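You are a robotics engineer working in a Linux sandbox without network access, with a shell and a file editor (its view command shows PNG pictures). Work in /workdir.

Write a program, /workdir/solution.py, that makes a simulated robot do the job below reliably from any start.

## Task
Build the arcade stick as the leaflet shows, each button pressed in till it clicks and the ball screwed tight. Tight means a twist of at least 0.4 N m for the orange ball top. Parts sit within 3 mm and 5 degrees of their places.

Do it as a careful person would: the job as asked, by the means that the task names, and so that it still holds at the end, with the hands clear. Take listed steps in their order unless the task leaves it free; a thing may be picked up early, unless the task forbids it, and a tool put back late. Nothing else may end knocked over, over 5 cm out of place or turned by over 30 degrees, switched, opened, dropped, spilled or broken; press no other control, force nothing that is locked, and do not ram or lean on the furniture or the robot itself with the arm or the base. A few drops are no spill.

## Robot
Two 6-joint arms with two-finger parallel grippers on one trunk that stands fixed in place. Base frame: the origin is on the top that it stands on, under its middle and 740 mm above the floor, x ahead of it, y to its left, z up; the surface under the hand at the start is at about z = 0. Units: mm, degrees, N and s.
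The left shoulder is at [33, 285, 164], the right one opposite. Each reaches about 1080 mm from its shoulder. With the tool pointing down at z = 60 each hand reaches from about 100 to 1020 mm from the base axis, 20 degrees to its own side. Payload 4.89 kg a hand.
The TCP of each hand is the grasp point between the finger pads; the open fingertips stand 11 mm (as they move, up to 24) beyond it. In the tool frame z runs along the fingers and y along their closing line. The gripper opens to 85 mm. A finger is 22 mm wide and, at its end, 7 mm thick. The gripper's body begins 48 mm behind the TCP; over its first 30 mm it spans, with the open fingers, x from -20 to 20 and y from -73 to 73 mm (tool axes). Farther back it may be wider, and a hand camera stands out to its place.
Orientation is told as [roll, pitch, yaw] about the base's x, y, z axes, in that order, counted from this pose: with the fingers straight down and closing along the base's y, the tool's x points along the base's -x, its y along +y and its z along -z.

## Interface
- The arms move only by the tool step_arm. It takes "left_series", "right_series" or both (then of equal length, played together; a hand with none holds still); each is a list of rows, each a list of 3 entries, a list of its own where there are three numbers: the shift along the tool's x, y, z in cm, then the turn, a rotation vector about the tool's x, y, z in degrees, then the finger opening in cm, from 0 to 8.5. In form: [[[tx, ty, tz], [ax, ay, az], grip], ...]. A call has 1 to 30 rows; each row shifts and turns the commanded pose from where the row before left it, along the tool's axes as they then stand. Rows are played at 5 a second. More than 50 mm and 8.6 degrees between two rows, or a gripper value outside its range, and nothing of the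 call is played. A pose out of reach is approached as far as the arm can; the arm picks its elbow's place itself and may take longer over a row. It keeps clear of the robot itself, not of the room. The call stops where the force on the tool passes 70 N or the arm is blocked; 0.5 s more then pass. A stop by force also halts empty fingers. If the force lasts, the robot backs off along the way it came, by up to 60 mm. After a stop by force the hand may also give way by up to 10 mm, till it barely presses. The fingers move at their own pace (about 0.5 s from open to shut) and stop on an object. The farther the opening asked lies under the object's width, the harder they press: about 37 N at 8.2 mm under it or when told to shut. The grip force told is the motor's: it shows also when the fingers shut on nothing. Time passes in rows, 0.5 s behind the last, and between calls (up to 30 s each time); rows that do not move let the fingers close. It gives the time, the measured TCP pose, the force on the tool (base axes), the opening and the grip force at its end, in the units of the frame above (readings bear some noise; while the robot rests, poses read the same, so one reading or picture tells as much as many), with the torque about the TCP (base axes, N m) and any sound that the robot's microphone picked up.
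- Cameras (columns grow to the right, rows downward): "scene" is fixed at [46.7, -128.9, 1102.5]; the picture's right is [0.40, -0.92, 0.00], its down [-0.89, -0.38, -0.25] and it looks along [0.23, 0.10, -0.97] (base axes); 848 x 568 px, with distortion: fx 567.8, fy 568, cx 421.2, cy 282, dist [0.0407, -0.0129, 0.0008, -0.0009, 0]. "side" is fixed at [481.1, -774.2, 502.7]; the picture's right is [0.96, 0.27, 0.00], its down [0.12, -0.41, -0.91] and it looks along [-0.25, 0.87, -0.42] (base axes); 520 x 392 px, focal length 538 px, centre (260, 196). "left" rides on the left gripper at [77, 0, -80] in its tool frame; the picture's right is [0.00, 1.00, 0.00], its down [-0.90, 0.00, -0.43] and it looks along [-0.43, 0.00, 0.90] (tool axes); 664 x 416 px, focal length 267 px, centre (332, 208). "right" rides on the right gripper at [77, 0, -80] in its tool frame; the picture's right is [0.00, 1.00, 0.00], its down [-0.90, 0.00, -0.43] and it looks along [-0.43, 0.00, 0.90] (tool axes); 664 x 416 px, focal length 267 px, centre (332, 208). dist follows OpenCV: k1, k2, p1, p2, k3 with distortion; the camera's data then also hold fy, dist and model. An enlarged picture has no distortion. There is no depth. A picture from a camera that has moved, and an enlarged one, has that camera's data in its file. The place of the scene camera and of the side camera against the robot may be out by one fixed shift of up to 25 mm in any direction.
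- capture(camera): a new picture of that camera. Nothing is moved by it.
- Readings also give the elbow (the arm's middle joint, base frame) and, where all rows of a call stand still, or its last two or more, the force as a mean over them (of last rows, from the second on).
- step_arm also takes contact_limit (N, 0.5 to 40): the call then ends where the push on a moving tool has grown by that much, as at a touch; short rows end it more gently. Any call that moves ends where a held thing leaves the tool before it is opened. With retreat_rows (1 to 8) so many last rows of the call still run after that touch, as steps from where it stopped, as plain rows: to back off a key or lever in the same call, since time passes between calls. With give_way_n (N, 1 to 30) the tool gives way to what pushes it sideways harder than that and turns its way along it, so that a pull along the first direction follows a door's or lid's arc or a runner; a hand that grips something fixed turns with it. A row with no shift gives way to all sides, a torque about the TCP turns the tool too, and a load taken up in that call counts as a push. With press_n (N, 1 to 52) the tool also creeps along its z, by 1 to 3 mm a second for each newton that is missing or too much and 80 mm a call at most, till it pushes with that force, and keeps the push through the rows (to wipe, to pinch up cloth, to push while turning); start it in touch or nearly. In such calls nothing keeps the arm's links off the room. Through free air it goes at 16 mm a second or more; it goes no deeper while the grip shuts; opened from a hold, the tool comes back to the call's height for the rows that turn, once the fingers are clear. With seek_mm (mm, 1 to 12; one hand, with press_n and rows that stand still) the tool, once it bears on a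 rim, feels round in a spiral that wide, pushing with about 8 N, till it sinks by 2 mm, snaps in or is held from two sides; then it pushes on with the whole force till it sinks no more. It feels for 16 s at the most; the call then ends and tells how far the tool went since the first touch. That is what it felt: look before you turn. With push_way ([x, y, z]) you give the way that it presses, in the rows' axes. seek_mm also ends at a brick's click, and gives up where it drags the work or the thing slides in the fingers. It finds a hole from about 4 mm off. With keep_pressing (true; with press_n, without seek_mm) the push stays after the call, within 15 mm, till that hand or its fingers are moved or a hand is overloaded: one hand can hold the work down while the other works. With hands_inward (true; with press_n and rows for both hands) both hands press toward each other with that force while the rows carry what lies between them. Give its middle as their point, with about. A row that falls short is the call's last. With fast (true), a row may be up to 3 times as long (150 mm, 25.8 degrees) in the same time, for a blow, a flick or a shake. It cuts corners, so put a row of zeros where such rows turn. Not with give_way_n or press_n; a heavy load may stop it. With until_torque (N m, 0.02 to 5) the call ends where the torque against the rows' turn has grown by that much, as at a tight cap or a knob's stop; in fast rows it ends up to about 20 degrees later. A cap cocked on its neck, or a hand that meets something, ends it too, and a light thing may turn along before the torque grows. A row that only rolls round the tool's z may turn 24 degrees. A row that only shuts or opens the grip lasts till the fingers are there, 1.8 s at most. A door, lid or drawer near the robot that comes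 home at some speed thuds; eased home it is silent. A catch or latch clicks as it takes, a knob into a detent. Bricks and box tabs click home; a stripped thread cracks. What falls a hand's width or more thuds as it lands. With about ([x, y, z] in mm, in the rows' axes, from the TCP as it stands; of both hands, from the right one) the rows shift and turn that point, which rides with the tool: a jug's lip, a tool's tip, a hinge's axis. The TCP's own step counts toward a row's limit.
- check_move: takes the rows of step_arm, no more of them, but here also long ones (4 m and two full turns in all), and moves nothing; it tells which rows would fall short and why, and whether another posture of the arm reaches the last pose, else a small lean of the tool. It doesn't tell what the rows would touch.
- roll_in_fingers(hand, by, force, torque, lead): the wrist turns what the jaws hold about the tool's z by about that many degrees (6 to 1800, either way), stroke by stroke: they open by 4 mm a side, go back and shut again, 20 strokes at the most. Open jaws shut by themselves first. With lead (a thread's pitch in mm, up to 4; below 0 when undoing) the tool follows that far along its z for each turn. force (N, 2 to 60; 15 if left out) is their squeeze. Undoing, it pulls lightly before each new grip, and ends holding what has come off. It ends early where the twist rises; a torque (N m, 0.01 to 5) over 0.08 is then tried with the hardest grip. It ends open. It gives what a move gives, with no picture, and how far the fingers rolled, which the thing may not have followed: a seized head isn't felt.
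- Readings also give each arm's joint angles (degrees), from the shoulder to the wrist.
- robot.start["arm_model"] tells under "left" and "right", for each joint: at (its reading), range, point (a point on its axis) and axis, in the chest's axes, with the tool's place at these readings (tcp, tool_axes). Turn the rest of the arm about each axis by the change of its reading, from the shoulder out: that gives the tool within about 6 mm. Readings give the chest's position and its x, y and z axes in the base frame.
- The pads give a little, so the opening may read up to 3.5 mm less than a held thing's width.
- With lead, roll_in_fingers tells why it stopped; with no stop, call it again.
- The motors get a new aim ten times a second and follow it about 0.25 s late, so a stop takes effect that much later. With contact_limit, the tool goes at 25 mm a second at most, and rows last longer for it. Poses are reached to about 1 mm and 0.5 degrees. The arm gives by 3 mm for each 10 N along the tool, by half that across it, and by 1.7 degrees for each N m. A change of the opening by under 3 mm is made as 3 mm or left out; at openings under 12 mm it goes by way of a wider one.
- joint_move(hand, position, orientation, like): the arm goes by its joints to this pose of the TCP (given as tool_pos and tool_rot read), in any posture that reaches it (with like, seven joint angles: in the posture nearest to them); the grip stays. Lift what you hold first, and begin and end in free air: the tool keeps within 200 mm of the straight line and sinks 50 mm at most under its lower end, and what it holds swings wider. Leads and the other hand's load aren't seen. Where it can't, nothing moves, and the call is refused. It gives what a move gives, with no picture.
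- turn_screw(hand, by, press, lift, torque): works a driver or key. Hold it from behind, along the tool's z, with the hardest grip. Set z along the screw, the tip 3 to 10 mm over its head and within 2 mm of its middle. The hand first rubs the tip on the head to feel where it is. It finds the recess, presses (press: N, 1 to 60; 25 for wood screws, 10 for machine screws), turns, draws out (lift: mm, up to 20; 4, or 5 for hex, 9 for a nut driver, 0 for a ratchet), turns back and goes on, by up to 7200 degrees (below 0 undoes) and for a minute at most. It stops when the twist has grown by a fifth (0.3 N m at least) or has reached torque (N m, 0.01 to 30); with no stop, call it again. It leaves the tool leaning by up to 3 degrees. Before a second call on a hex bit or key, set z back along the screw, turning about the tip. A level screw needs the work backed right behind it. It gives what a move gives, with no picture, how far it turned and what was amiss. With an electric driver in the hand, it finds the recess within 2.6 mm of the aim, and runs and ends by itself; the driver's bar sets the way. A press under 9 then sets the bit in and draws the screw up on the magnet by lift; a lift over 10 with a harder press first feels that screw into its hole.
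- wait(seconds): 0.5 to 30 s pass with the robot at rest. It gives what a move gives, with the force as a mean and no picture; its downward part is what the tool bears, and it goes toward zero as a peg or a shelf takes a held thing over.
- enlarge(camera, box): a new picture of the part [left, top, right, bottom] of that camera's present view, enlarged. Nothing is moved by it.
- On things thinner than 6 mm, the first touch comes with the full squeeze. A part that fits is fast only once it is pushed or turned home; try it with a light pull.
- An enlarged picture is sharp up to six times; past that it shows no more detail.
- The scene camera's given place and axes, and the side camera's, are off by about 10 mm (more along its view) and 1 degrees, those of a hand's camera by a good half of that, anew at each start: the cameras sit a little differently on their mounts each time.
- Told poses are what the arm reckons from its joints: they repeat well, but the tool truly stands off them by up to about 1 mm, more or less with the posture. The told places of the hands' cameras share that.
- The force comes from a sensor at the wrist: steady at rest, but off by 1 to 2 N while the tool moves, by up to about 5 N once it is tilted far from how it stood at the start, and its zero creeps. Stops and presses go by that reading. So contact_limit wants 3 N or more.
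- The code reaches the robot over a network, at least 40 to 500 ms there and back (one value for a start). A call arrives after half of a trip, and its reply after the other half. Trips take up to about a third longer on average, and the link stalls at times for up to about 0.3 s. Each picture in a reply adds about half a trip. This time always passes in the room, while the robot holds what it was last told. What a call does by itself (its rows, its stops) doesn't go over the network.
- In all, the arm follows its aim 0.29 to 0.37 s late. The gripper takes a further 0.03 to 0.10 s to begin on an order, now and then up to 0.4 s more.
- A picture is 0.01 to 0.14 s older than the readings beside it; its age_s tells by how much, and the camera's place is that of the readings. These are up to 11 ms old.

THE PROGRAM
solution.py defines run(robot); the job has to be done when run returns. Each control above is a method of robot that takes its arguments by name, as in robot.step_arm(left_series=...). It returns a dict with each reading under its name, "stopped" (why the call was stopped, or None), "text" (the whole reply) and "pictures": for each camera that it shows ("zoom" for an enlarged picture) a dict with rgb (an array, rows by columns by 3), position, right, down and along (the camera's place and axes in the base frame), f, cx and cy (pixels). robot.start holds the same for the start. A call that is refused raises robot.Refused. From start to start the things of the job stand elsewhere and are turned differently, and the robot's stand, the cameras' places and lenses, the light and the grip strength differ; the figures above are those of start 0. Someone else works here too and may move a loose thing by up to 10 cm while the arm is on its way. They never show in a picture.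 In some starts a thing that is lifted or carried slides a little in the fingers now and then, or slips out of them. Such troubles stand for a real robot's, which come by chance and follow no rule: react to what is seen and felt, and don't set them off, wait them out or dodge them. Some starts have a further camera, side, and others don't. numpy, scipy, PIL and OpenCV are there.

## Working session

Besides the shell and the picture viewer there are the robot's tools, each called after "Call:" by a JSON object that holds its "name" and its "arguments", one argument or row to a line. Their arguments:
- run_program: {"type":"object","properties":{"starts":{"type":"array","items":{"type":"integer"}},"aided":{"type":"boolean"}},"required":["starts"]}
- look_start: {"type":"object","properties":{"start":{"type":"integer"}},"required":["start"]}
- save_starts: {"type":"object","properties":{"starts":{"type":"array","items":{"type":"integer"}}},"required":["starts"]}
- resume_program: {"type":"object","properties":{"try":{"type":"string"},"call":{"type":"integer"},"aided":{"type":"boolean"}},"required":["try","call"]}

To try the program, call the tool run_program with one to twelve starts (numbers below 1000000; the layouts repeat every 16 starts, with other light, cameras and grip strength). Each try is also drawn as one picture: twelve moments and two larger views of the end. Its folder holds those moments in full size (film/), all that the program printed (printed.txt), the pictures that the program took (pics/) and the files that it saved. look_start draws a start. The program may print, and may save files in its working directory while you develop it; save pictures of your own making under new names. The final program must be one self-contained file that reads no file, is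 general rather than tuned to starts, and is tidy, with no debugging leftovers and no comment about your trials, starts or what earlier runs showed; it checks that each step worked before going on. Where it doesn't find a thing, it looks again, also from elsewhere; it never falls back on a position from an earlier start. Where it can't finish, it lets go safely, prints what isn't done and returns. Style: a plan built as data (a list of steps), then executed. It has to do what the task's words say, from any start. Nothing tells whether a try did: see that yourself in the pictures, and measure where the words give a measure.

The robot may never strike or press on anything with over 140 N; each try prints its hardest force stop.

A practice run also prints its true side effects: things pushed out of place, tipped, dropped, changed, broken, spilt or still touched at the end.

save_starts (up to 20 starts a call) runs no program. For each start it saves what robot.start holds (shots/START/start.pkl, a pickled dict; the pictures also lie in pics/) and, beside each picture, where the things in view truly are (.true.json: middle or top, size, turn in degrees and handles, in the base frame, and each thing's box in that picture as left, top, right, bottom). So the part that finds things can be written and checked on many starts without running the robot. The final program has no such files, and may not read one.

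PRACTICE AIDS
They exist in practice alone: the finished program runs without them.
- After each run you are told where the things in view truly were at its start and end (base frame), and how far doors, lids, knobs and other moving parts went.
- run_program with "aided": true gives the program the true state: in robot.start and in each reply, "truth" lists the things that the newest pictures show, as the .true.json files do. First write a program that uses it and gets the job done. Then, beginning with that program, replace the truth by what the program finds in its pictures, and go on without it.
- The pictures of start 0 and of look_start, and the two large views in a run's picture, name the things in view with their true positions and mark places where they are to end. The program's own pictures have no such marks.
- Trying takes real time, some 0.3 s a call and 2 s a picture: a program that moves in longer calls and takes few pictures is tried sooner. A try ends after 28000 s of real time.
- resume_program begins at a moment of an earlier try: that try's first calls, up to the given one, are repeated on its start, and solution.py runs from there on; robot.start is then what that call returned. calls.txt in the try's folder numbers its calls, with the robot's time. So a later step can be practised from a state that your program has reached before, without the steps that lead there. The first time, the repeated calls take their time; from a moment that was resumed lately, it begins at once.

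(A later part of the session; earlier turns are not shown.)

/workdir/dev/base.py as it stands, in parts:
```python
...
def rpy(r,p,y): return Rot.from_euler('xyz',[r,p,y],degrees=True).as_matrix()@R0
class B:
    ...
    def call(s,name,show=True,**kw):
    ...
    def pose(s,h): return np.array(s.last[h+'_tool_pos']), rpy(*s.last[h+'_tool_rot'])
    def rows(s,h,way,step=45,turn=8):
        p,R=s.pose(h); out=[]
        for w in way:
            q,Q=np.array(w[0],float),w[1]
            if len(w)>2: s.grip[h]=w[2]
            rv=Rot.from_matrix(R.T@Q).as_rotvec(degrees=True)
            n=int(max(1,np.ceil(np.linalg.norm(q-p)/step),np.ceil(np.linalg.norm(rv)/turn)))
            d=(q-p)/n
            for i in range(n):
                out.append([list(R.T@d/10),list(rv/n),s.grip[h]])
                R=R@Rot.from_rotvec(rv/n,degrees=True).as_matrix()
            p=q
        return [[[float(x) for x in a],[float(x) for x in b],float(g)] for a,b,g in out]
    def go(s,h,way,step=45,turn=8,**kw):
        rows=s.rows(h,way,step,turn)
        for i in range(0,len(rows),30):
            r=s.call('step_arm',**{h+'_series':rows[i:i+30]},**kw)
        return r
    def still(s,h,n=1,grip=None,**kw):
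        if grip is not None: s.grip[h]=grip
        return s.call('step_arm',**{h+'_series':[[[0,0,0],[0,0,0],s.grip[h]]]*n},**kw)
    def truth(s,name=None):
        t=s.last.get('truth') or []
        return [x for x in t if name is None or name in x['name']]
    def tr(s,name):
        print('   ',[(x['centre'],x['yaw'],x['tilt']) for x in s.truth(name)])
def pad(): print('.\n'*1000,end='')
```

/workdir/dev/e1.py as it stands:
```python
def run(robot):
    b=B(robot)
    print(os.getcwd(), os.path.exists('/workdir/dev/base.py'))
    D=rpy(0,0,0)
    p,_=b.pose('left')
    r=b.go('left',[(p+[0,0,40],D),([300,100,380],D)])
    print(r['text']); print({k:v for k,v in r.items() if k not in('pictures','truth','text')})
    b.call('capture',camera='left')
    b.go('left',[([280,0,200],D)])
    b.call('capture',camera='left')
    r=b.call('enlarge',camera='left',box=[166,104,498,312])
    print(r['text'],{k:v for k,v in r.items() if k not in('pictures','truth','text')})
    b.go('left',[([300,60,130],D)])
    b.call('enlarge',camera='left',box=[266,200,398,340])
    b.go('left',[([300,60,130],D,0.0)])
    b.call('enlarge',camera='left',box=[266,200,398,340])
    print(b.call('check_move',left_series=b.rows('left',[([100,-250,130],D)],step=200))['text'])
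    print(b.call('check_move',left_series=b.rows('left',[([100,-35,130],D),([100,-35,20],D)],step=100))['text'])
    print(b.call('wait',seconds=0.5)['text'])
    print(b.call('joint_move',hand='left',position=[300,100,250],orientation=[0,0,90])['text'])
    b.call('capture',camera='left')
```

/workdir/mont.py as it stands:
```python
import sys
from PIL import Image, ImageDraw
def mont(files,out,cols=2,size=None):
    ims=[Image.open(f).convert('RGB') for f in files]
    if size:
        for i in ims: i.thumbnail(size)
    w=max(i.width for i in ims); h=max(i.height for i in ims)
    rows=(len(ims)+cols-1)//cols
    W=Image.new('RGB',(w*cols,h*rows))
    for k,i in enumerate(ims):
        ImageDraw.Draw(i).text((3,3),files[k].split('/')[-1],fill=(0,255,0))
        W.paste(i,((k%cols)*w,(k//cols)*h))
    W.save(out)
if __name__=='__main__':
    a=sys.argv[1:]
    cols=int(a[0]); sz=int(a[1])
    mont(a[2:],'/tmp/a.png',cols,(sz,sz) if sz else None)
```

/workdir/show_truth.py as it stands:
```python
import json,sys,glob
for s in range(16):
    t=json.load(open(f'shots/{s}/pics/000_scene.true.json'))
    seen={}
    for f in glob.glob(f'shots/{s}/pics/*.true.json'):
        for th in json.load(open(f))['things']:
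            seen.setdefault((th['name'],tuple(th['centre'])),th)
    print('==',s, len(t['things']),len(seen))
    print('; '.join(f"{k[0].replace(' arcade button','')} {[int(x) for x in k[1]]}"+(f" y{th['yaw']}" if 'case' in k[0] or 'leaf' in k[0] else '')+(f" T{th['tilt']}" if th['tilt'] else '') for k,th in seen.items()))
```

View /tmp/a.png

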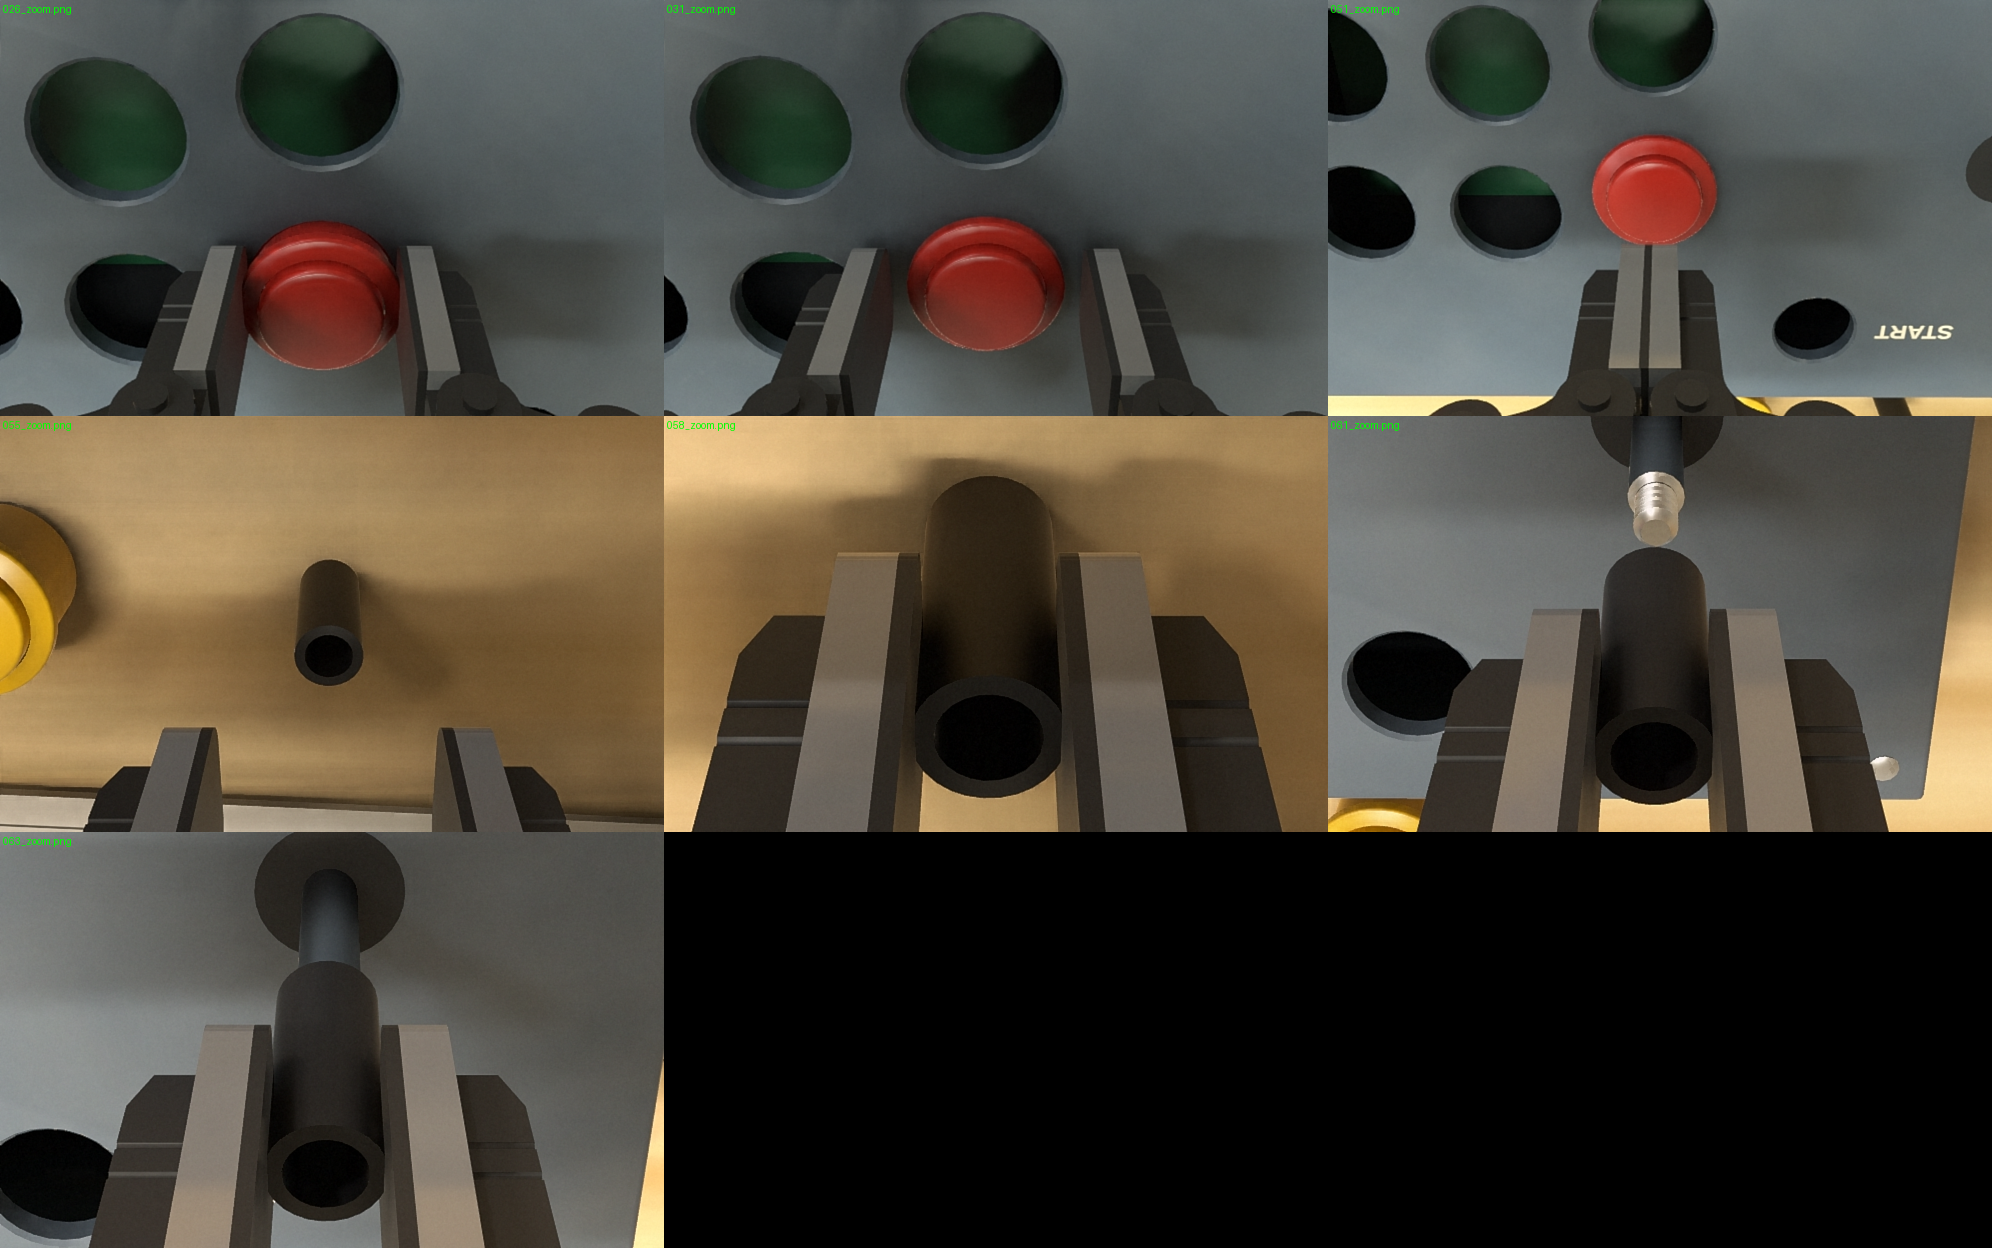

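```bash
cd /workdir; python3 - <<'E'
s=open('dev/base.py').read()
s=s.replace("def pad(): print('.\\n'*1000,end='')","")
s=s.replace("s.n=0\n","s.n=0; s.cmd={}\nLOG=open('log.txt','w') if False else None\n".split('LOG')[0])
s=s.replace("p,R=s.pose(h); out=[]","p,R=s.cmd.get(h) or s.pose(h); out=[]; s.end=(np.array(way[-1][0],float),way[-1][1])")
s=s.replace("""rows[i:i+30]},**kw)
""","""rows[i:i+30]},**kw)
            if r['stopped']: break
        s.cmd[h]=None if r['stopped'] or kw.get('press_n') else s.end
""")
s=s.replace("""        if grip is not None: s.grip[h]=grip
""","""        if grip is not None: s.grip[h]=grip
        if kw: s.cmd[h]=None
""")
s+='''
import builtins
def print(*a,**k):
    with open('log.txt','a') as f: builtins.print(*a,file=f)
'''
open('dev/base.py','w').write(s)
E
cat > dev/e4.py <<'E'
def run(robot):
    b=B(robot); D=rpy(0,0,0); h='left'; b.grip[h]=0.8
    b.call('wait',seconds=0.5)
    b.still(h,3,press_n=4,seek_mm=2)
    b.call('enlarge',camera=h,box=[280,200,384,300]); b.tr('sleeve')
    p=b.pose(h)[0]
    b.go(h,[([p[0],p[1],85],D)],step=5,contact_limit=4)
    b.call('enlarge',camera=h,box=[280,200,384,300]); b.tr('sleeve')
    b.still(h,1,2.5)
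    b.go(h,[([p[0],p[1],150],D)]); 
    b.call('enlarge',camera=h,box=[280,180,384,280]); b.tr('sleeve')
    W=rpy(0,0,90)
    b.go(h,[([304,214,150],D,5.5),([304,214,90],D)])
    b.call('enlarge',camera=h,box=[250,150,414,280])
    b.go(h,[([304,214,41],D)])
    b.still(h,1,3.4)
    b.call('enlarge',camera=h,box=[250,190,414,320]); b.tr('washer')
    b.go(h,[([304,214,130],D),([p[0],p[1],130],D)])
    b.call('enlarge',camera=h,box=[250,190,414,320]); b.tr('washer')
    b.go(h,[([p[0],p[1],70],D)],step=5,contact_limit=3)
    b.call('enlarge',camera=h,box=[250,190,414,320]); b.tr('washer')
E
cat dev/base.py dev/e4.py > solution.py
cat > pr.sh <<'E'
d=$(ls -d /workdir/runs/* | tail -${1:-1} | head -1); echo $d; cat $d/log.txt | cut -c1-${2:-520}
E
```

```text
(no output)
```

Call:
{"name": "resume_program", "arguments": {
  "try": "005_start2",
  "call": 50,
  "aided": true
}}

```text
start 2: the program ran to its end; ended at 102 s after 17 calls; force stops 0; side effects: as case is still touched; as washer is still touched; picture: runs/006_start2/film.png
truly, at the start (base frame, mm): lever sleeve middle [429.0, 69.0, 15.0], turned -94.0 degrees; dust washer middle [304.0, 214.0, 23.0], turned -90.0 degrees; small white button middle [167.0, 201.0, 15.0], turned 2.0 degrees; orange ball top middle [373.0, 285.0, 17.0], turned 143.0 degrees; red arcade button middle [323.0, -272.0, 15.0], turned 40.0 degrees; red arcade button middle [398.0, -248.0, 15.0], turned -109.0 degrees; yellow arcade button middle [146.0, -159.0, 15.0], turned -79.0 degrees; yellow arcade button middle [425.0, 2.0, 15.0], turned -112.0 degrees; blue arcade button middle [101.0, -35.0, 15.0], turned 179.0 degrees; blue arcade button middle [141.0, 47.0, 15.0], turned -142.0 degrees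; arcade stick leaflet middle [583.0, 111.0, 133.0], turned -93.0 degrees; keypad leaflet middle [604.0, -610.0, 133.0], turned -90.0 degrees; switch plate middle [413.0, -610.0, 17.0], turned -90.0 degrees; brass nut middle [375.0, -445.0, 6.0], turned -90.0 degrees; arcade stick case middle [300.0, -15.0, 46.0], turned -90.0 degrees; brass nut middle [375.0, -390.0, 6.0], turned -90.0 degrees
truly, at the end (base frame, mm): lever sleeve middle [296.0, 67.0, 67.0], turned -95.0 degrees; dust washer middle [296.0, 67.0, 57.0], turned -90.0 degrees; small white button middle [167.0, 201.0, 15.0], turned 2.0 degrees; orange ball top middle [373.0, 285.0, 17.0], turned 143.0 degrees; red arcade button middle [303.0, -27.0, 45.0], turned 38.0 degrees; red arcade button middle [398.0, -248.0, 15.0], turned -109.0 degrees; yellow arcade button middle [146.0, -159.0, 15.0], turned -79.0 degrees; yellow arcade button middle [425.0, 2.0, 15.0], turned -112.0 degrees; blue arcade button middle [101.0, -35.0, 15.0], turned 179.0 degrees; blue arcade button middle [141.0, 47.0, 15.0], turned -142.0 degrees; arcade stick case middle [300.0, -15.0, 46.0], turned -90.0 degrees; peg board middle [304.0, 214.0, 13.0], turned -90.0 degrees; arcade stick leaflet middle [583.0, 111.0, 133.0], turned -93.0 degrees; brass nut middle [375.0, -390.0, 6.0], turned -90.0 degrees; key switch middle [292.0, -365.0, 13.0], turned -90.0 degrees; key switch middle [292.0, -405.0, 13.0], turned -90.0 degrees
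```

```bash
cd /workdir; ./pr.sh; d=$(ls -d runs/* | tail -1); python3 mont.py 4 500 $(ls $d/pics/*zoom.png | tail -7)
```

```text
/workdir/runs/006_start2
1 wait seconds=0.5 t 74.4 [380.2, -340.1, 340.2] [-0.1, 0.0, -0.1] F [-0.3, 0.3, -0.6] T [-0.06, -0.03, 0.0] op 0.0 21.2
2 step press_n=4 seek_mm=2 t 83.2 [295.0, 67.1, 93.6] [0.2, -0.7, 0.1] F [0.4, 0.2, 0.8] T [0.01, -0.06, 0.0] op 12.4 18.4 the left tool went since the first touch: [-1.0, 0.2, -0.1] stopped in row 3 (left hand): it sank and bears again, or is held from two sides; the commanded pose is now the measured one
    [([296.0, 67.0, 67.0], -95.0, 0)]
4 step contact_limit=4 t 85.0 [295.2, 67.0, 93.6] [0.1, -0.4, 0.1] F [0.0, 0.0, 0.3] T [0.01, -0.11, 0.01] op 12.4 18.9 LIMIT
    [([296.0, 67.0, 67.0], -95.0, 0)]
6 step t 86.9 [295.2, 66.9, 93.6] [0.1, -0.5, 0.1] F [0.1, 0.0, 0.1] T [0.01, 0.0, 0.0] op 25.6 0.0
7 step t 88.3 [295.2, 67.0, 150.2] [-0.1, 0.3, 0.1] F [0.0, 0.2, -0.4] T [-0.02, -0.01, -0.03] op 25.6 0.1
    [([296.0, 67.0, 67.0], -95.0, 0)]
9 step t 91.0 [304.0, 214.2, 89.9] [-0.1, 0.4, 0.1] F [-0.6, 0.2, 0.1] T [-0.03, -0.1, -0.01] op 55.6 0.0
11 step t 92.8 [303.4, 214.0, 40.6] [0.0, 0.4, 0.1] F [-0.2, -0.4, 0.6] T [0.06, -0.05, -0.02] op 55.6 0.0
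12 step t 94.2 [303.3, 214.0, 40.7] [-0.1, 0.3, 0.1] F [-0.5, -0.2, 0.5] T [0.02, -0.09, -0.02] op 38.0 17.4
    [([304.0, 214.0, 23.0], -90.0, 0)]
14 step t 96.9 [294.8, 67.5, 129.4] [0.0, 0.3, 0.1] F [0.1, 0.1, 0.2] T [-0.03, 0.02, -0.01] op 38.0 17.8
    [([296.0, 67.0, 112.0], -90.0, 0)]
16 step contact_limit=3 t 100.9 [294.7, 67.3, 75.0] [0.0, 0.3, 0.1] F [0.2, -0.5, 1.7] T [0.04, 0.03, 0.01] op 38.0 17.6 LIMIT
    [([296.0, 67.0, 57.0], -90.0, 0)]
```

View /tmp/a.png

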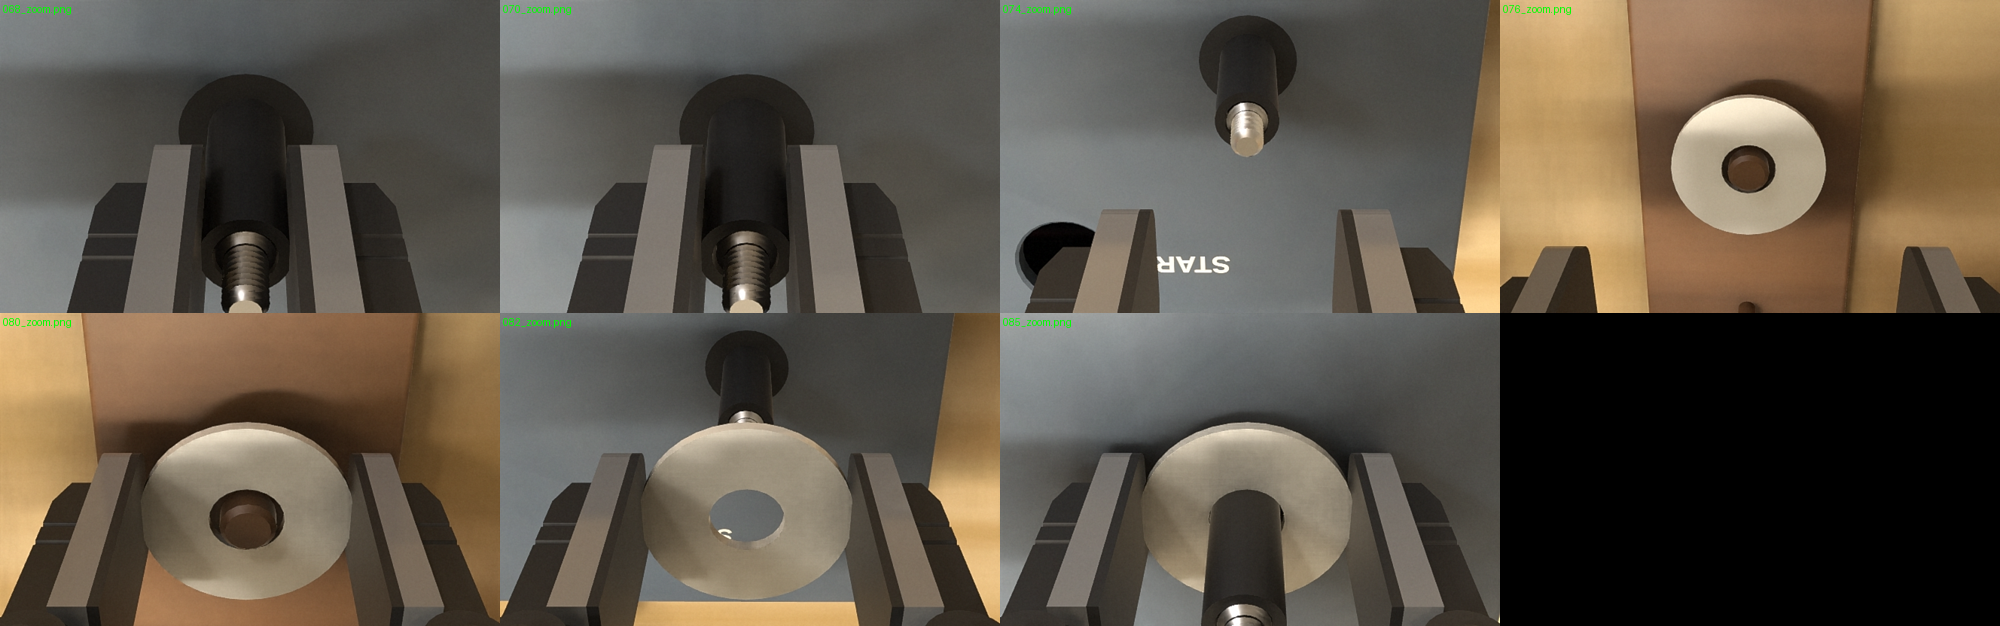

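```bash
cd /workdir; cat > dev/e5.py <<'E'
def run(robot):
    b=B(robot); D=rpy(0,0,0); h='left'; b.grip[h]=3.4
    b.call('wait',seconds=0.5)
    p=b.pose(h)[0]
    b.still(h,1,4.8)
    b.go(h,[([p[0],p[1],140],D)]); 
    b.call('enlarge',camera=h,box=[250,170,414,300]); b.tr('washer')
    b.go(h,[([373,285,140],D,5.5),([373,285,90],D)])
    b.call('enlarge',camera=h,box=[250,150,414,280])
    b.go(h,[([373,285,29],D)])
    b.still(h,1,3.0)
    b.call('enlarge',camera=h,box=[250,190,414,340]); b.tr('ball')
    b.go(h,[([373,285,135],D),([295.3,67,135],D)])
    b.call('enlarge',camera=h,box=[250,190,414,340]); b.tr('ball')
    b.go(h,[([295.3,67,90],D)],step=5,contact_limit=3)
    b.call('enlarge',camera=h,box=[250,190,414,340]); b.tr('ball')
    for i in range(3):
        r=b.call('roll_in_fingers',hand=h,by=720,force=15,torque=0.6,lead=1.0)
        b.call('enlarge',camera=h,box=[250,190,414,340]); b.tr('ball'); b.tr('case')
    print(r['text'])
E
cat dev/base.py dev/e5.py > solution.py; tail -1 runs/006_start2/calls.txt
```

```text
67 101.3 s enlarge
```

Call:
{"name": "resume_program", "arguments": {
  "try": "006_start2",
  "call": 67,
  "aided": true
}}

```text
start 2: the program ran to its end; ended at 248 s after 19 calls; force stops 0; side effects: none; picture: runs/007_start2/film.png
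truly, at the start (base frame, mm): lever sleeve middle [429.0, 69.0, 15.0], turned -94.0 degrees; dust washer middle [304.0, 214.0, 23.0], turned -90.0 degrees; small white button middle [167.0, 201.0, 15.0], turned 2.0 degrees; orange ball top middle [373.0, 285.0, 17.0], turned 143.0 degrees; red arcade button middle [323.0, -272.0, 15.0], turned 40.0 degrees; red arcade button middle [398.0, -248.0, 15.0], turned -109.0 degrees; yellow arcade button middle [146.0, -159.0, 15.0], turned -79.0 degrees; yellow arcade button middle [425.0, 2.0, 15.0], turned -112.0 degrees; blue arcade button middle [101.0, -35.0, 15.0], turned 179.0 degrees; blue arcade button middle [141.0, 47.0, 15.0], turned -142.0 degrees; arcade stick leaflet middle [583.0, 111.0, 133.0], turned -93.0 degrees; keypad leaflet middle [604.0, -610.0, 133.0], turned -90.0 degrees; switch plate middle [413.0, -610.0, 17.0], turned -90.0 degrees; brass nut middle [375.0, -445.0, 6.0], turned -90.0 degrees; arcade stick case middle [300.0, -15.0, 46.0], turned -90.0 degrees; brass nut middle [375.0, -390.0, 6.0], turned -90.0 degrees
truly, at the end (base frame, mm): lever sleeve middle [293.0, 68.0, 67.0], turned -95.0 degrees; dust washer middle [293.0, 68.0, 53.0], turned -90.0 degrees; small white button middle [167.0, 201.0, 15.0], turned 2.0 degrees; orange ball top middle [293.0, 68.0, 98.0], turned -91.0 degrees; red arcade button middle [302.0, -26.0, 45.0], turned 39.0 degrees; red arcade button middle [398.0, -248.0, 15.0], turned -109.0 degrees; yellow arcade button middle [146.0, -159.0, 15.0], turned -79.0 degrees; yellow arcade button middle [425.0, 2.0, 15.0], turned -112.0 degrees; blue arcade button middle [101.0, -35.0, 15.0], turned 179.0 degrees; blue arcade button middle [141.0,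 47.0, 15.0], turned -142.0 degrees; arcade stick case middle [298.0, -14.0, 46.0], turned -89.0 degrees; peg board middle [304.0, 214.0, 13.0], turned -90.0 degrees; arcade stick leaflet middle [583.0, 111.0, 133.0], turned -93.0 degrees; brass nut middle [375.0, -390.0, 6.0], turned -90.0 degrees; key switch middle [292.0, -365.0, 13.0], turned -90.0 degrees; key switch middle [292.0, -405.0, 13.0], turned -90.0 degrees
```

```bash
cd /workdir; ./pr.sh | grep -v -e ^right_ -e ^left_ -e ^chest; d=$(ls -d runs/* | tail -1); python3 mont.py 4 500 $(ls $d/pics/*zoom.png | tail -8)
```

```text
/workdir/runs/007_start2
1 wait seconds=0.5 t 102.8 [380.3, -340.0, 340.0] [-0.1, 0.0, -0.1] F [-0.3, 0.9, -0.3] T [-0.15, -0.03, 0.01] op 0.0 21.8
2 step t 104.2 [294.6, 67.3, 74.6] [-0.1, 0.3, 0.1] F [0.0, 0.0, 0.7] T [0.0, 0.0, 0.01] op 48.1 0.0
3 step t 105.5 [294.4, 67.3, 140.6] [-0.2, -0.3, -0.4] F [-0.3, 0.2, -0.6] T [-0.03, -0.05, -0.03] op 48.1 0.0
    [([296.0, 67.0, 53.0], -91.0, 0)]
5 step t 108.6 [373.8, 284.8, 90.6] [-0.1, -0.1, -0.4] F [-0.6, 0.2, 1.1] T [-0.02, -0.08, -0.01] op 54.7 0.1
7 step t 110.5 [373.8, 284.6, 29.4] [-0.1, -0.1, -0.4] F [0.0, -0.2, 0.6] T [0.02, -0.01, -0.01] op 54.7 0.1
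8 step t 111.8 [373.8, 284.6, 29.5] [-0.1, -0.2, -0.4] F [-0.3, -0.3, 0.8] T [0.04, -0.04, -0.01] op 34.0 18.4
    [([373.0, 285.0, 17.0], 143.0, 0)]
10 step t 115.1 [295.3, 66.8, 135.3] [0.0, -0.2, -0.4] F [-0.3, -0.2, 0.3] T [0.02, -0.05, 0.0] op 34.0 18.1
    [([295.0, 67.0, 122.0], 143.0, 0)]
12 step contact_limit=3 t 117.6 [295.9, 66.8, 120.5] [-0.2, -0.3, -0.4] F [-0.2, 0.0, 0.5] T [0.0, -0.04, -0.01] op 34.0 18.0 LIMIT
    [([296.0, 67.0, 108.0], 143.0, 0)]
14 roll by=720 force=15 torque=0.6 lead=1.0 t 160.0 [294.6, 67.5, 117.6] [0.6, -0.6, 179.9] F [0.0, -0.4, 0.5] T [0.06, -0.02, -0.02] op 50.4 0.0 fingers rolled: 720.0 strokes: 5
    [([295.0, 67.0, 101.0], 142.0, 0)]
    [([299.0, -15.0, 46.0], -90.0, 0)]
16 roll by=720 force=15 torque=0.6 lead=1.0 t 212.8 [293.2, 67.4, 116.7] [-0.3, -0.3, 179.6] F [0.3, -0.3, 0.1] T [0.05, 0.05, -0.02] op 50.4 0.0 fingers rolled: 720.0 strokes: 5
    [([294.0, 68.0, 99.0], 139.0, 0)]
    [([299.0, -14.0, 46.0], -89.0, 0)]
18 roll by=720 force=15 torque=0.6 lead=1.0 t 247.3 [293.5, 67.6, 117.2] [0.8, 0.3, -45.7] F [0.1, -0.1, 0.0] T [0.02, 0.02, -0.01] op 50.0 0.1 fingers rolled: 212.0 strokes: 4 stopped: the twist at the wrist rose to the torque asked for
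    [([293.0, 68.0, 98.0], -91.0, 0)]
    [([298.0, -14.0, 46.0], -89.0, 0)]
time_s: 247.3
head pan, tilt: [0.3, 66.5]
fingers rolled: 212.0
strokes: 4
stopped: the twist at the wrist rose to the torque asked for
```

View /tmp/a.png

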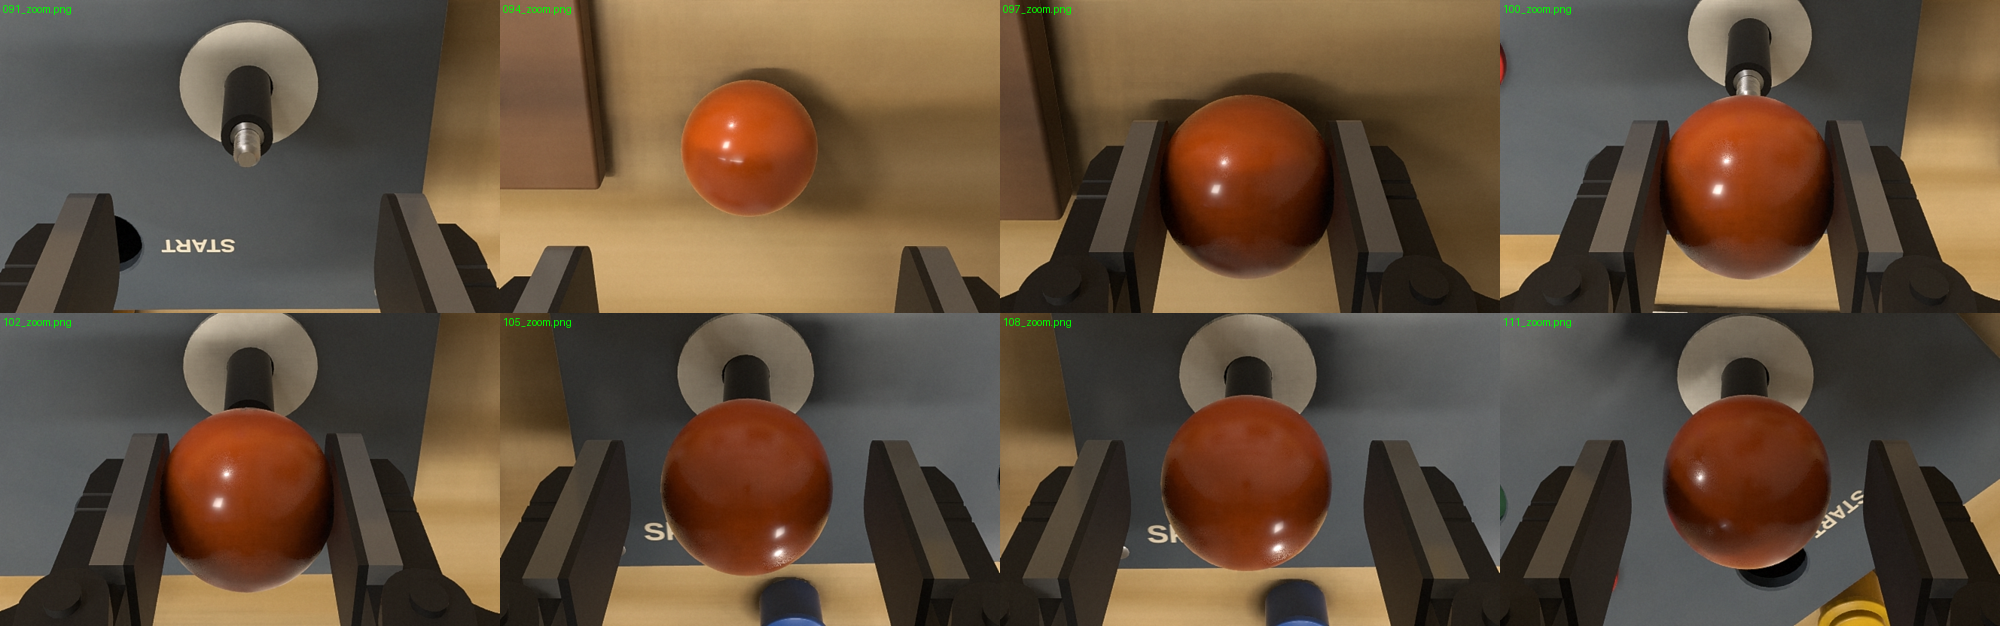

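```bash
cd /workdir; cat > dev/e6.py <<'E'
def run(robot):
    b=B(robot); D=rpy(0,0,0); h='left'
    c=np.array(b.truth('ball')[0]['centre']); print(b.truth('ball'))
    p,_=b.pose(h)
    b.go(h,[(p+[0,0,40],D),([350,240,340],D)])
    for yaw in (0,90,-90,-130):
        Y=rpy(0,0,yaw)
        q=c+Y@np.array([40,0,0]); q[2]=110
        if yaw==-130: q[2]=160
        b.go(h,[([350,240,200],Y),(q,Y)])
        r=b.call('capture',camera=h); P=r['pictures'][h]
        d=c-P['position']; u=P['cx']+P['f']*(d@P['right'])/(d@P['along']); v=P['cy']+P['f']*(d@P['down'])/(d@P['along'])
        b.call('enlarge',camera=h,box=[int(u-55),int(v-35),int(u+55),int(v+35)])
        b.go(h,[([350,240,200],Y)])
    b.go(h,[([250,100,350],D),([250,100,350],rpy(0,0,90))])
    b.go(h,[([250,0,350],rpy(0,0,90))])
    b.call('capture',camera=h)
    b.go(h,[([250,100,300],rpy(0,0,180))])
    b.call('capture',camera=h)
E
cat dev/base.py dev/e6.py > solution.py
```

```text
(no output)
```

Call:
{"name": "run_program", "arguments": {
  "starts": [9],
  "aided": true
}}

```text
start 9: the program ran to its end; ended at 34 s after 22 calls; force stops 0; side effects: none; picture: runs/008_start9/film.png
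truly, at the start (base frame, mm): lever sleeve middle [176.0, 192.0, 15.0], turned 138.0 degrees; dust washer middle [302.0, 264.0, 23.0], turned -62.0 degrees; small white button middle [375.0, 158.0, 15.0], turned 76.0 degrees; orange ball top middle [448.0, 238.0, 17.0], turned -108.0 degrees; red arcade button middle [165.0, -176.0, 15.0], turned 117.0 degrees; red arcade button middle [440.0, 103.0, 15.0], turned 174.0 degrees; yellow arcade button middle [251.0, -219.0, 15.0], turned -34.0 degrees; yellow arcade button middle [98.0, -250.0, 15.0], turned -153.0 degrees; blue arcade button middle [332.0, -208.0, 15.0], turned 54.0 degrees; blue arcade button middle [90.0, -29.0, 15.0], turned 103.0 degrees; arcade stick leaflet middle [576.0, -8.0, 133.0], turned -90.0 degrees; keypad leaflet middle [604.0, -610.0, 133.0], turned -90.0 degrees; brass nut middle [375.0, -390.0, 6.0], turned -90.0 degrees; brass nut middle [375.0, -445.0, 6.0], turned -90.0 degrees; arcade stick case middle [300.0, -15.0, 46.0], turned -90.0 degrees; peg board middle [302.0, 264.0, 13.0], turned -62.0 degrees
truly, at the end (base frame, mm): lever sleeve middle [176.0, 192.0, 15.0], turned 138.0 degrees; dust washer middle [302.0, 264.0, 23.0], turned -62.0 degrees; small white button middle [375.0, 158.0, 15.0], turned 76.0 degrees; orange ball top middle [448.0, 238.0, 17.0], turned -108.0 degrees; red arcade button middle [165.0, -176.0, 15.0], turned 117.0 degrees; red arcade button middle [440.0, 103.0, 15.0], turned 174.0 degrees; yellow arcade button middle [251.0, -219.0, 15.0], turned -34.0 degrees; yellow arcade button middle [98.0, -250.0, 15.0], turned -153.0 degrees; blue arcade button middle [332.0, -208.0, 15.0], turned 54.0 degrees; blue arcade button middle [90.0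, -29.0, 15.0], turned 103.0 degrees; arcade stick case middle [300.0, -15.0, 46.0], turned -90.0 degrees; peg board middle [302.0, 264.0, 13.0], turned -62.0 degrees; keypad leaflet middle [604.0, -610.0, 133.0], turned -90.0 degrees; brass nut middle [375.0, -390.0, 6.0], turned -90.0 degrees; brass nut middle [375.0, -445.0, 6.0], turned -90.0 degrees; arcade stick leaflet middle [576.0, -8.0, 133.0], turned -90.0 degrees
```

Call:
{"name": "save_starts", "arguments": {
  "starts": [16,25,41,57,26,42,1009,500017]
}}

```text
shots/16: start.pkl, pics/000_scene.true.json, pics/000_right.true.json, pics/000_left.true.json, pics/000_side.true.json
shots/25: start.pkl, pics/000_scene.true.json, pics/000_right.true.json, pics/000_left.true.json, pics/000_side.true.json
shots/41: start.pkl, pics/000_scene.true.json, pics/000_right.true.json, pics/000_left.true.json, pics/000_side.true.json
shots/57: start.pkl, pics/000_scene.true.json, pics/000_right.true.json, pics/000_left.true.json, pics/000_side.true.json
shots/26: start.pkl, pics/000_scene.true.json, pics/000_right.true.json, pics/000_left.true.json, pics/000_side.true.json
shots/42: start.pkl, pics/000_scene.true.json, pics/000_right.true.json, pics/000_left.true.json, pics/000_side.true.json
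shots/1009: start.pkl, pics/000_scene.true.json, pics/000_right.true.json, pics/000_left.true.json, pics/000_side.true.json
shots/500017: start.pkl, pics/000_scene.true.json, pics/000_right.true.json, pics/000_left.true.json, pics/000_side.true.json
```

```bash
cd /workdir; ./pr.sh | head -3; d=$(ls -d runs/* | tail -1); python3 mont.py 3 0 $(ls $d/pics/*zoom.png) $(ls $d/pics/*left.png | tail -2); sed -i 's/for s in range(16)/for s in map(int,sys.argv[1:])/' show_truth.py; python3 show_truth.py 16 25 41 57 26 42 1009 500017 | cut -c1-330
```

```text
/workdir/runs/008_start9
[{'name': 'orange ball top', 'centre': [448.0, 238.0, 17.0], 'size': [35.0, 35.0, 33.0], 'yaw': -108.0, 'tilt': 85, 'foot_top_z': [-2.0, 36.0]}]
1 step t 2.0 [350.0, 240.0, 339.9] [-0.2, -0.2, 0.0] F [-0.1, -0.1, 0.5] T [0.03, 0.01, 0.0] op 85.3 0.1
== 16 16 16
lever sleeve [427, 174, 15]; dust washer [297, 354, 23]; small white button [97, 116, 15]; orange ball top [233, 444, 17]; red [258, -115, 15]; red [267, -196, 15]; yellow [381, -230, 15]; yellow [197, -86, 15]; blue [425, -115, 15]; blue [86, -138, 15]; arcade stick leaflet [592, 25, 133] y-84.0; arcade stick case [300, 85, 46]
== 25 16 16
lever sleeve [176, 192, 15]; dust washer [302, 264, 23]; small white button [375, 158, 15]; orange ball top [448, 238, 17] T85; red [165, -176, 15]; red [440, 103, 15]; yellow [251, -219, 15]; yellow [98, -250, 15]; blue [332, -208, 15]; blue [90, -29, 15]; keypad leaflet [604, -610, 133] y-90.0; arcade stick leaflet [576, -8, 1
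== 41 16 16
lever sleeve [176, 192, 15]; dust washer [302, 264, 23]; small white button [375, 158, 15]; orange ball top [448, 238, 17] T85; red [165, -176, 15]; red [440, 103, 15]; yellow [251, -218, 15]; yellow [98, -250, 15]; blue [332, -208, 15]; blue [91, -29, 15]; arcade stick leaflet [576, -8, 133] y-90.0; brass nut [375, -390, 6]; ar
== 57 16 16
lever sleeve [176, 192, 15]; dust washer [302, 264, 23]; small white button [375, 158, 15]; orange ball top [448, 238, 17] T85; red [165, -176, 15]; red [440, 103, 15]; yellow [251, -218, 15]; yellow [98, -250, 15]; blue [332, -208, 15]; blue [91, -29, 15]; arcade stick leaflet [576, -8, 133] y-90.0; brass nut [375, -390, 6]; br
== 26 16 16
lever sleeve [151, 94, 15]; dust washer [310, 235, 23]; small white button [308, 335, 15]; orange ball top [200, 162, 17]; red [293, -285, 15]; red [159, -15, 15]; yellow [98, -238, 15]; yellow [544, -227, 15]; blue [281, -199, 15]; blue [362, -262, 15]; arcade stick leaflet [522, 43, 133] y-89.0; keypad leaflet [604, -610, 133]
== 42 16 16
lever sleeve [151, 94, 15]; dust washer [310, 235, 23]; small white button [308, 335, 15]; orange ball top [200, 162, 17]; red [293, -285, 15]; red [159, -15, 15]; yellow [98, -238, 15]; yellow [544, -227, 15]; blue [281, -199, 15]; blue [362, -262, 15]; arcade stick leaflet [522, 43, 133] y-89.0; keypad leaflet [604, -610, 133]
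== 1009 16 16
lever sleeve [178, -98, 15]; dust washer [320, 263, 23]; small white button [363, 175, 15]; orange ball top [438, 77, 17]; red [157, 67, 15]; red [203, -190, 15]; yellow [391, -250, 15]; yellow [178, -342, 15]; blue [61, -171, 15]; blue [273, -211, 15]; arcade stick leaflet [591, -57, 133] y-87.0; keypad leaflet [604, -610, 133]
== 500017 16 16
lever sleeve [178, -98, 15]; dust washer [320, 263, 23]; small white button [363, 175, 15]; orange ball top [438, 77, 17]; red [157, 67, 15]; red [203, -190, 15]; yellow [391, -250, 15]; yellow [178, -342, 15]; blue [61, -171, 15]; blue [273, -211, 15]; arcade stick leaflet [591, -57, 133] y-87.0; brass nut [375, -390, 6]; keypa
```

View /tmp/a.png

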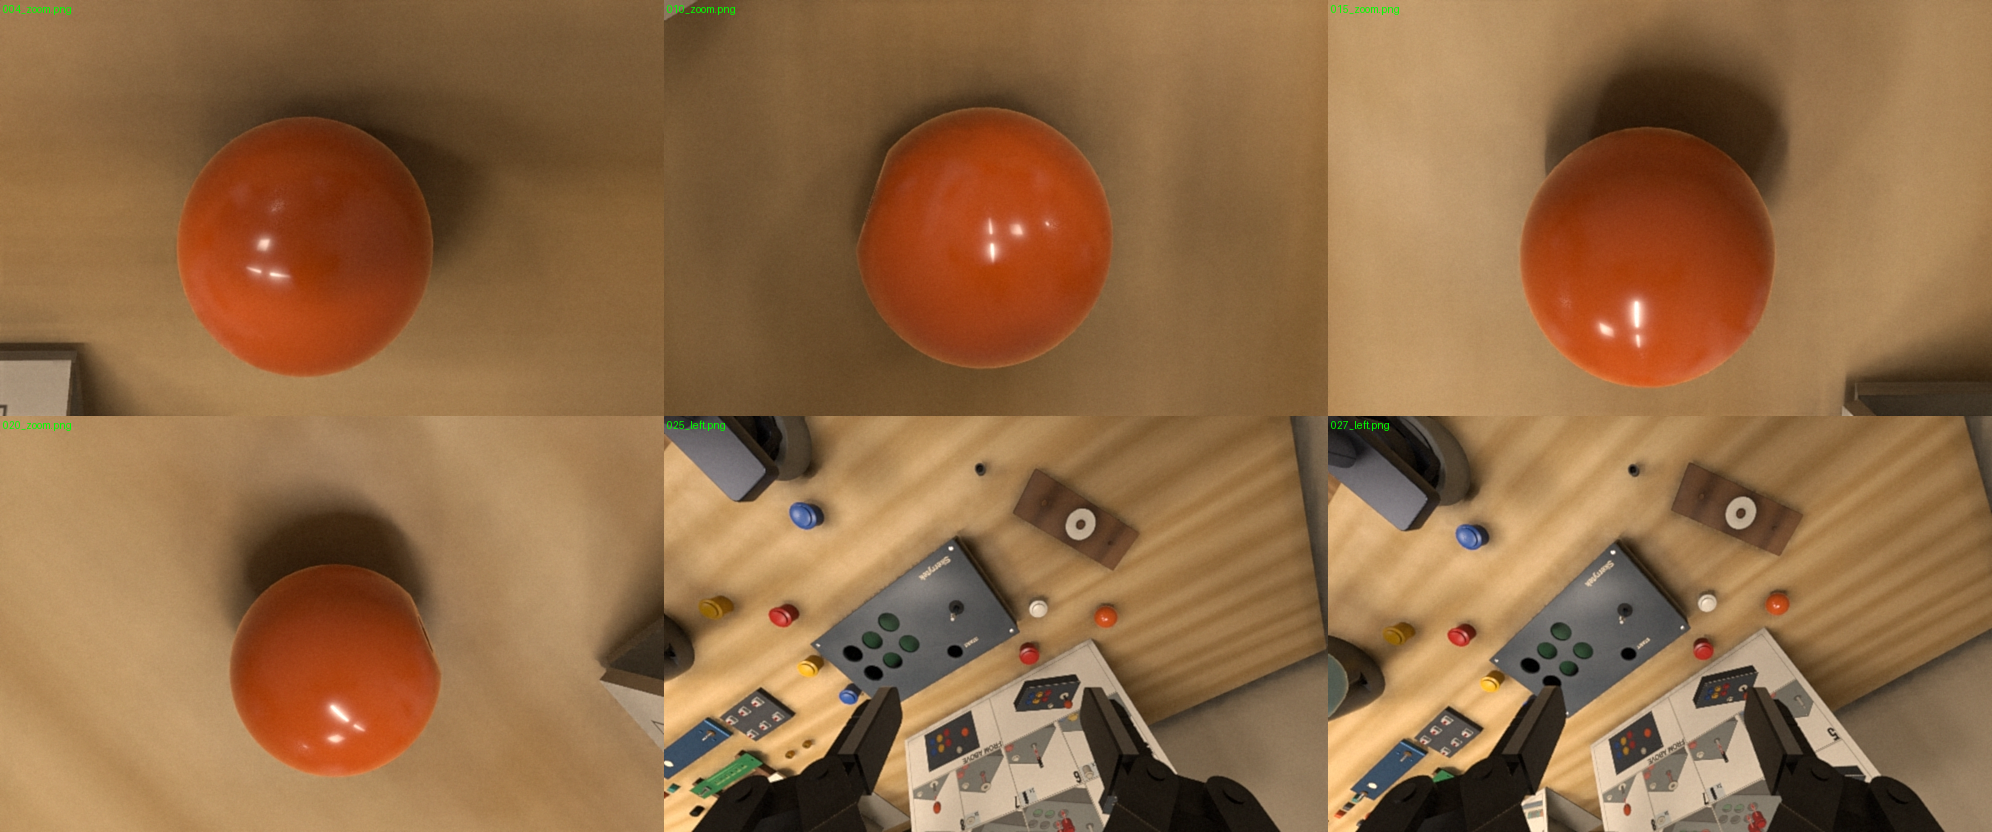

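```bash
cd /workdir
cat > /tmp/ov.py <<'E'
import pickle,json,numpy as np,cv2,sys,glob
def proj(P,X):
    d=np.array(X,float)-P['position']; z=d@P['along']
    return np.stack([P['cx']+P['f']*(d@P['right'])/z,P['cy']+P['f']*(d@P['down'])/z],-1)
ims=[]
for s,c in [(15,'side'),(11,'side'),(0,'side'),(7,'scene'),(10,'scene'),(12,'scene')]:
    d=pickle.load(open(f'shots/{s}/start.pkl','rb')); P=d['pictures'][c]; im=P['rgb'][...,::-1].copy()
    T={t['name']:t for f in glob.glob(f'shots/{s}/pics/*.true.json') for t in json.load(open(f))['things']}
    cs=np.array(T['arcade stick case']['centre']) if 'arcade stick case' in T else np.array([300,-15,0])
    def L(pts,col=(0,255,0)):
        cv2.polylines(im,[np.round(proj(P,pts)*8).astype(np.int32)],False,col,1,cv2.LINE_AA,3)
    L([[cs[0]+a,cs[1]+b,52] for a,b in [(80,135),(80,-135),(-80,-135),(-80,135),(80,135)]])
    L([[a,b,90] for a,b in [(55,22),(55,-22),(-100,-22),(-100,22),(55,22)]],(0,0,255))
    L([[52*np.cos(t),52*np.sin(t),0] for t in np.linspace(0,6.29,30)],(0,0,255))
    L([[-20,0,90],[-200,0,700]],(255,0,255))
    L([[cs[0]-365,cs[1]-500,0],[cs[0]-365,cs[1]+550,0],[cs[0]+385,cs[1]+550,0],[cs[0]+385,cs[1]-500,0]],(255,255,0))
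    t=T['arcade stick leaflet']; a=np.radians(t['yaw']); u=np.array([np.cos(a),np.sin(a),0]); v=np.array([-np.sin(a),np.cos(a),0]); c0=np.array(t['centre'])*[1,1,0]
    L([c0+u*p+v*q+[0,0,z] for p,q,z in [(-210,-96,0),(210,-96,0),(210,40,265),(-210,40,265),(-210,-96,0)]],(0,255,255))
    L([c0+u*p+v*q+[0,0,z] for p,q,z in [(210,-96,0),(210,96,0),(210,40,265)]],(0,255,255))
    im=cv2.resize(im,(int(im.shape[1]*440/im.shape[0]),440)); o=np.zeros((440,660,3),np.uint8); o[:,:im.shape[1]]=im[:,:660]; ims.append(o)
cv2.imwrite('/tmp/a.png',np.vstack([np.hstack(ims[:3]),np.hstack(ims[3:])]))
E
python3 /tmp/ov.py
```

```text
(no output)
```

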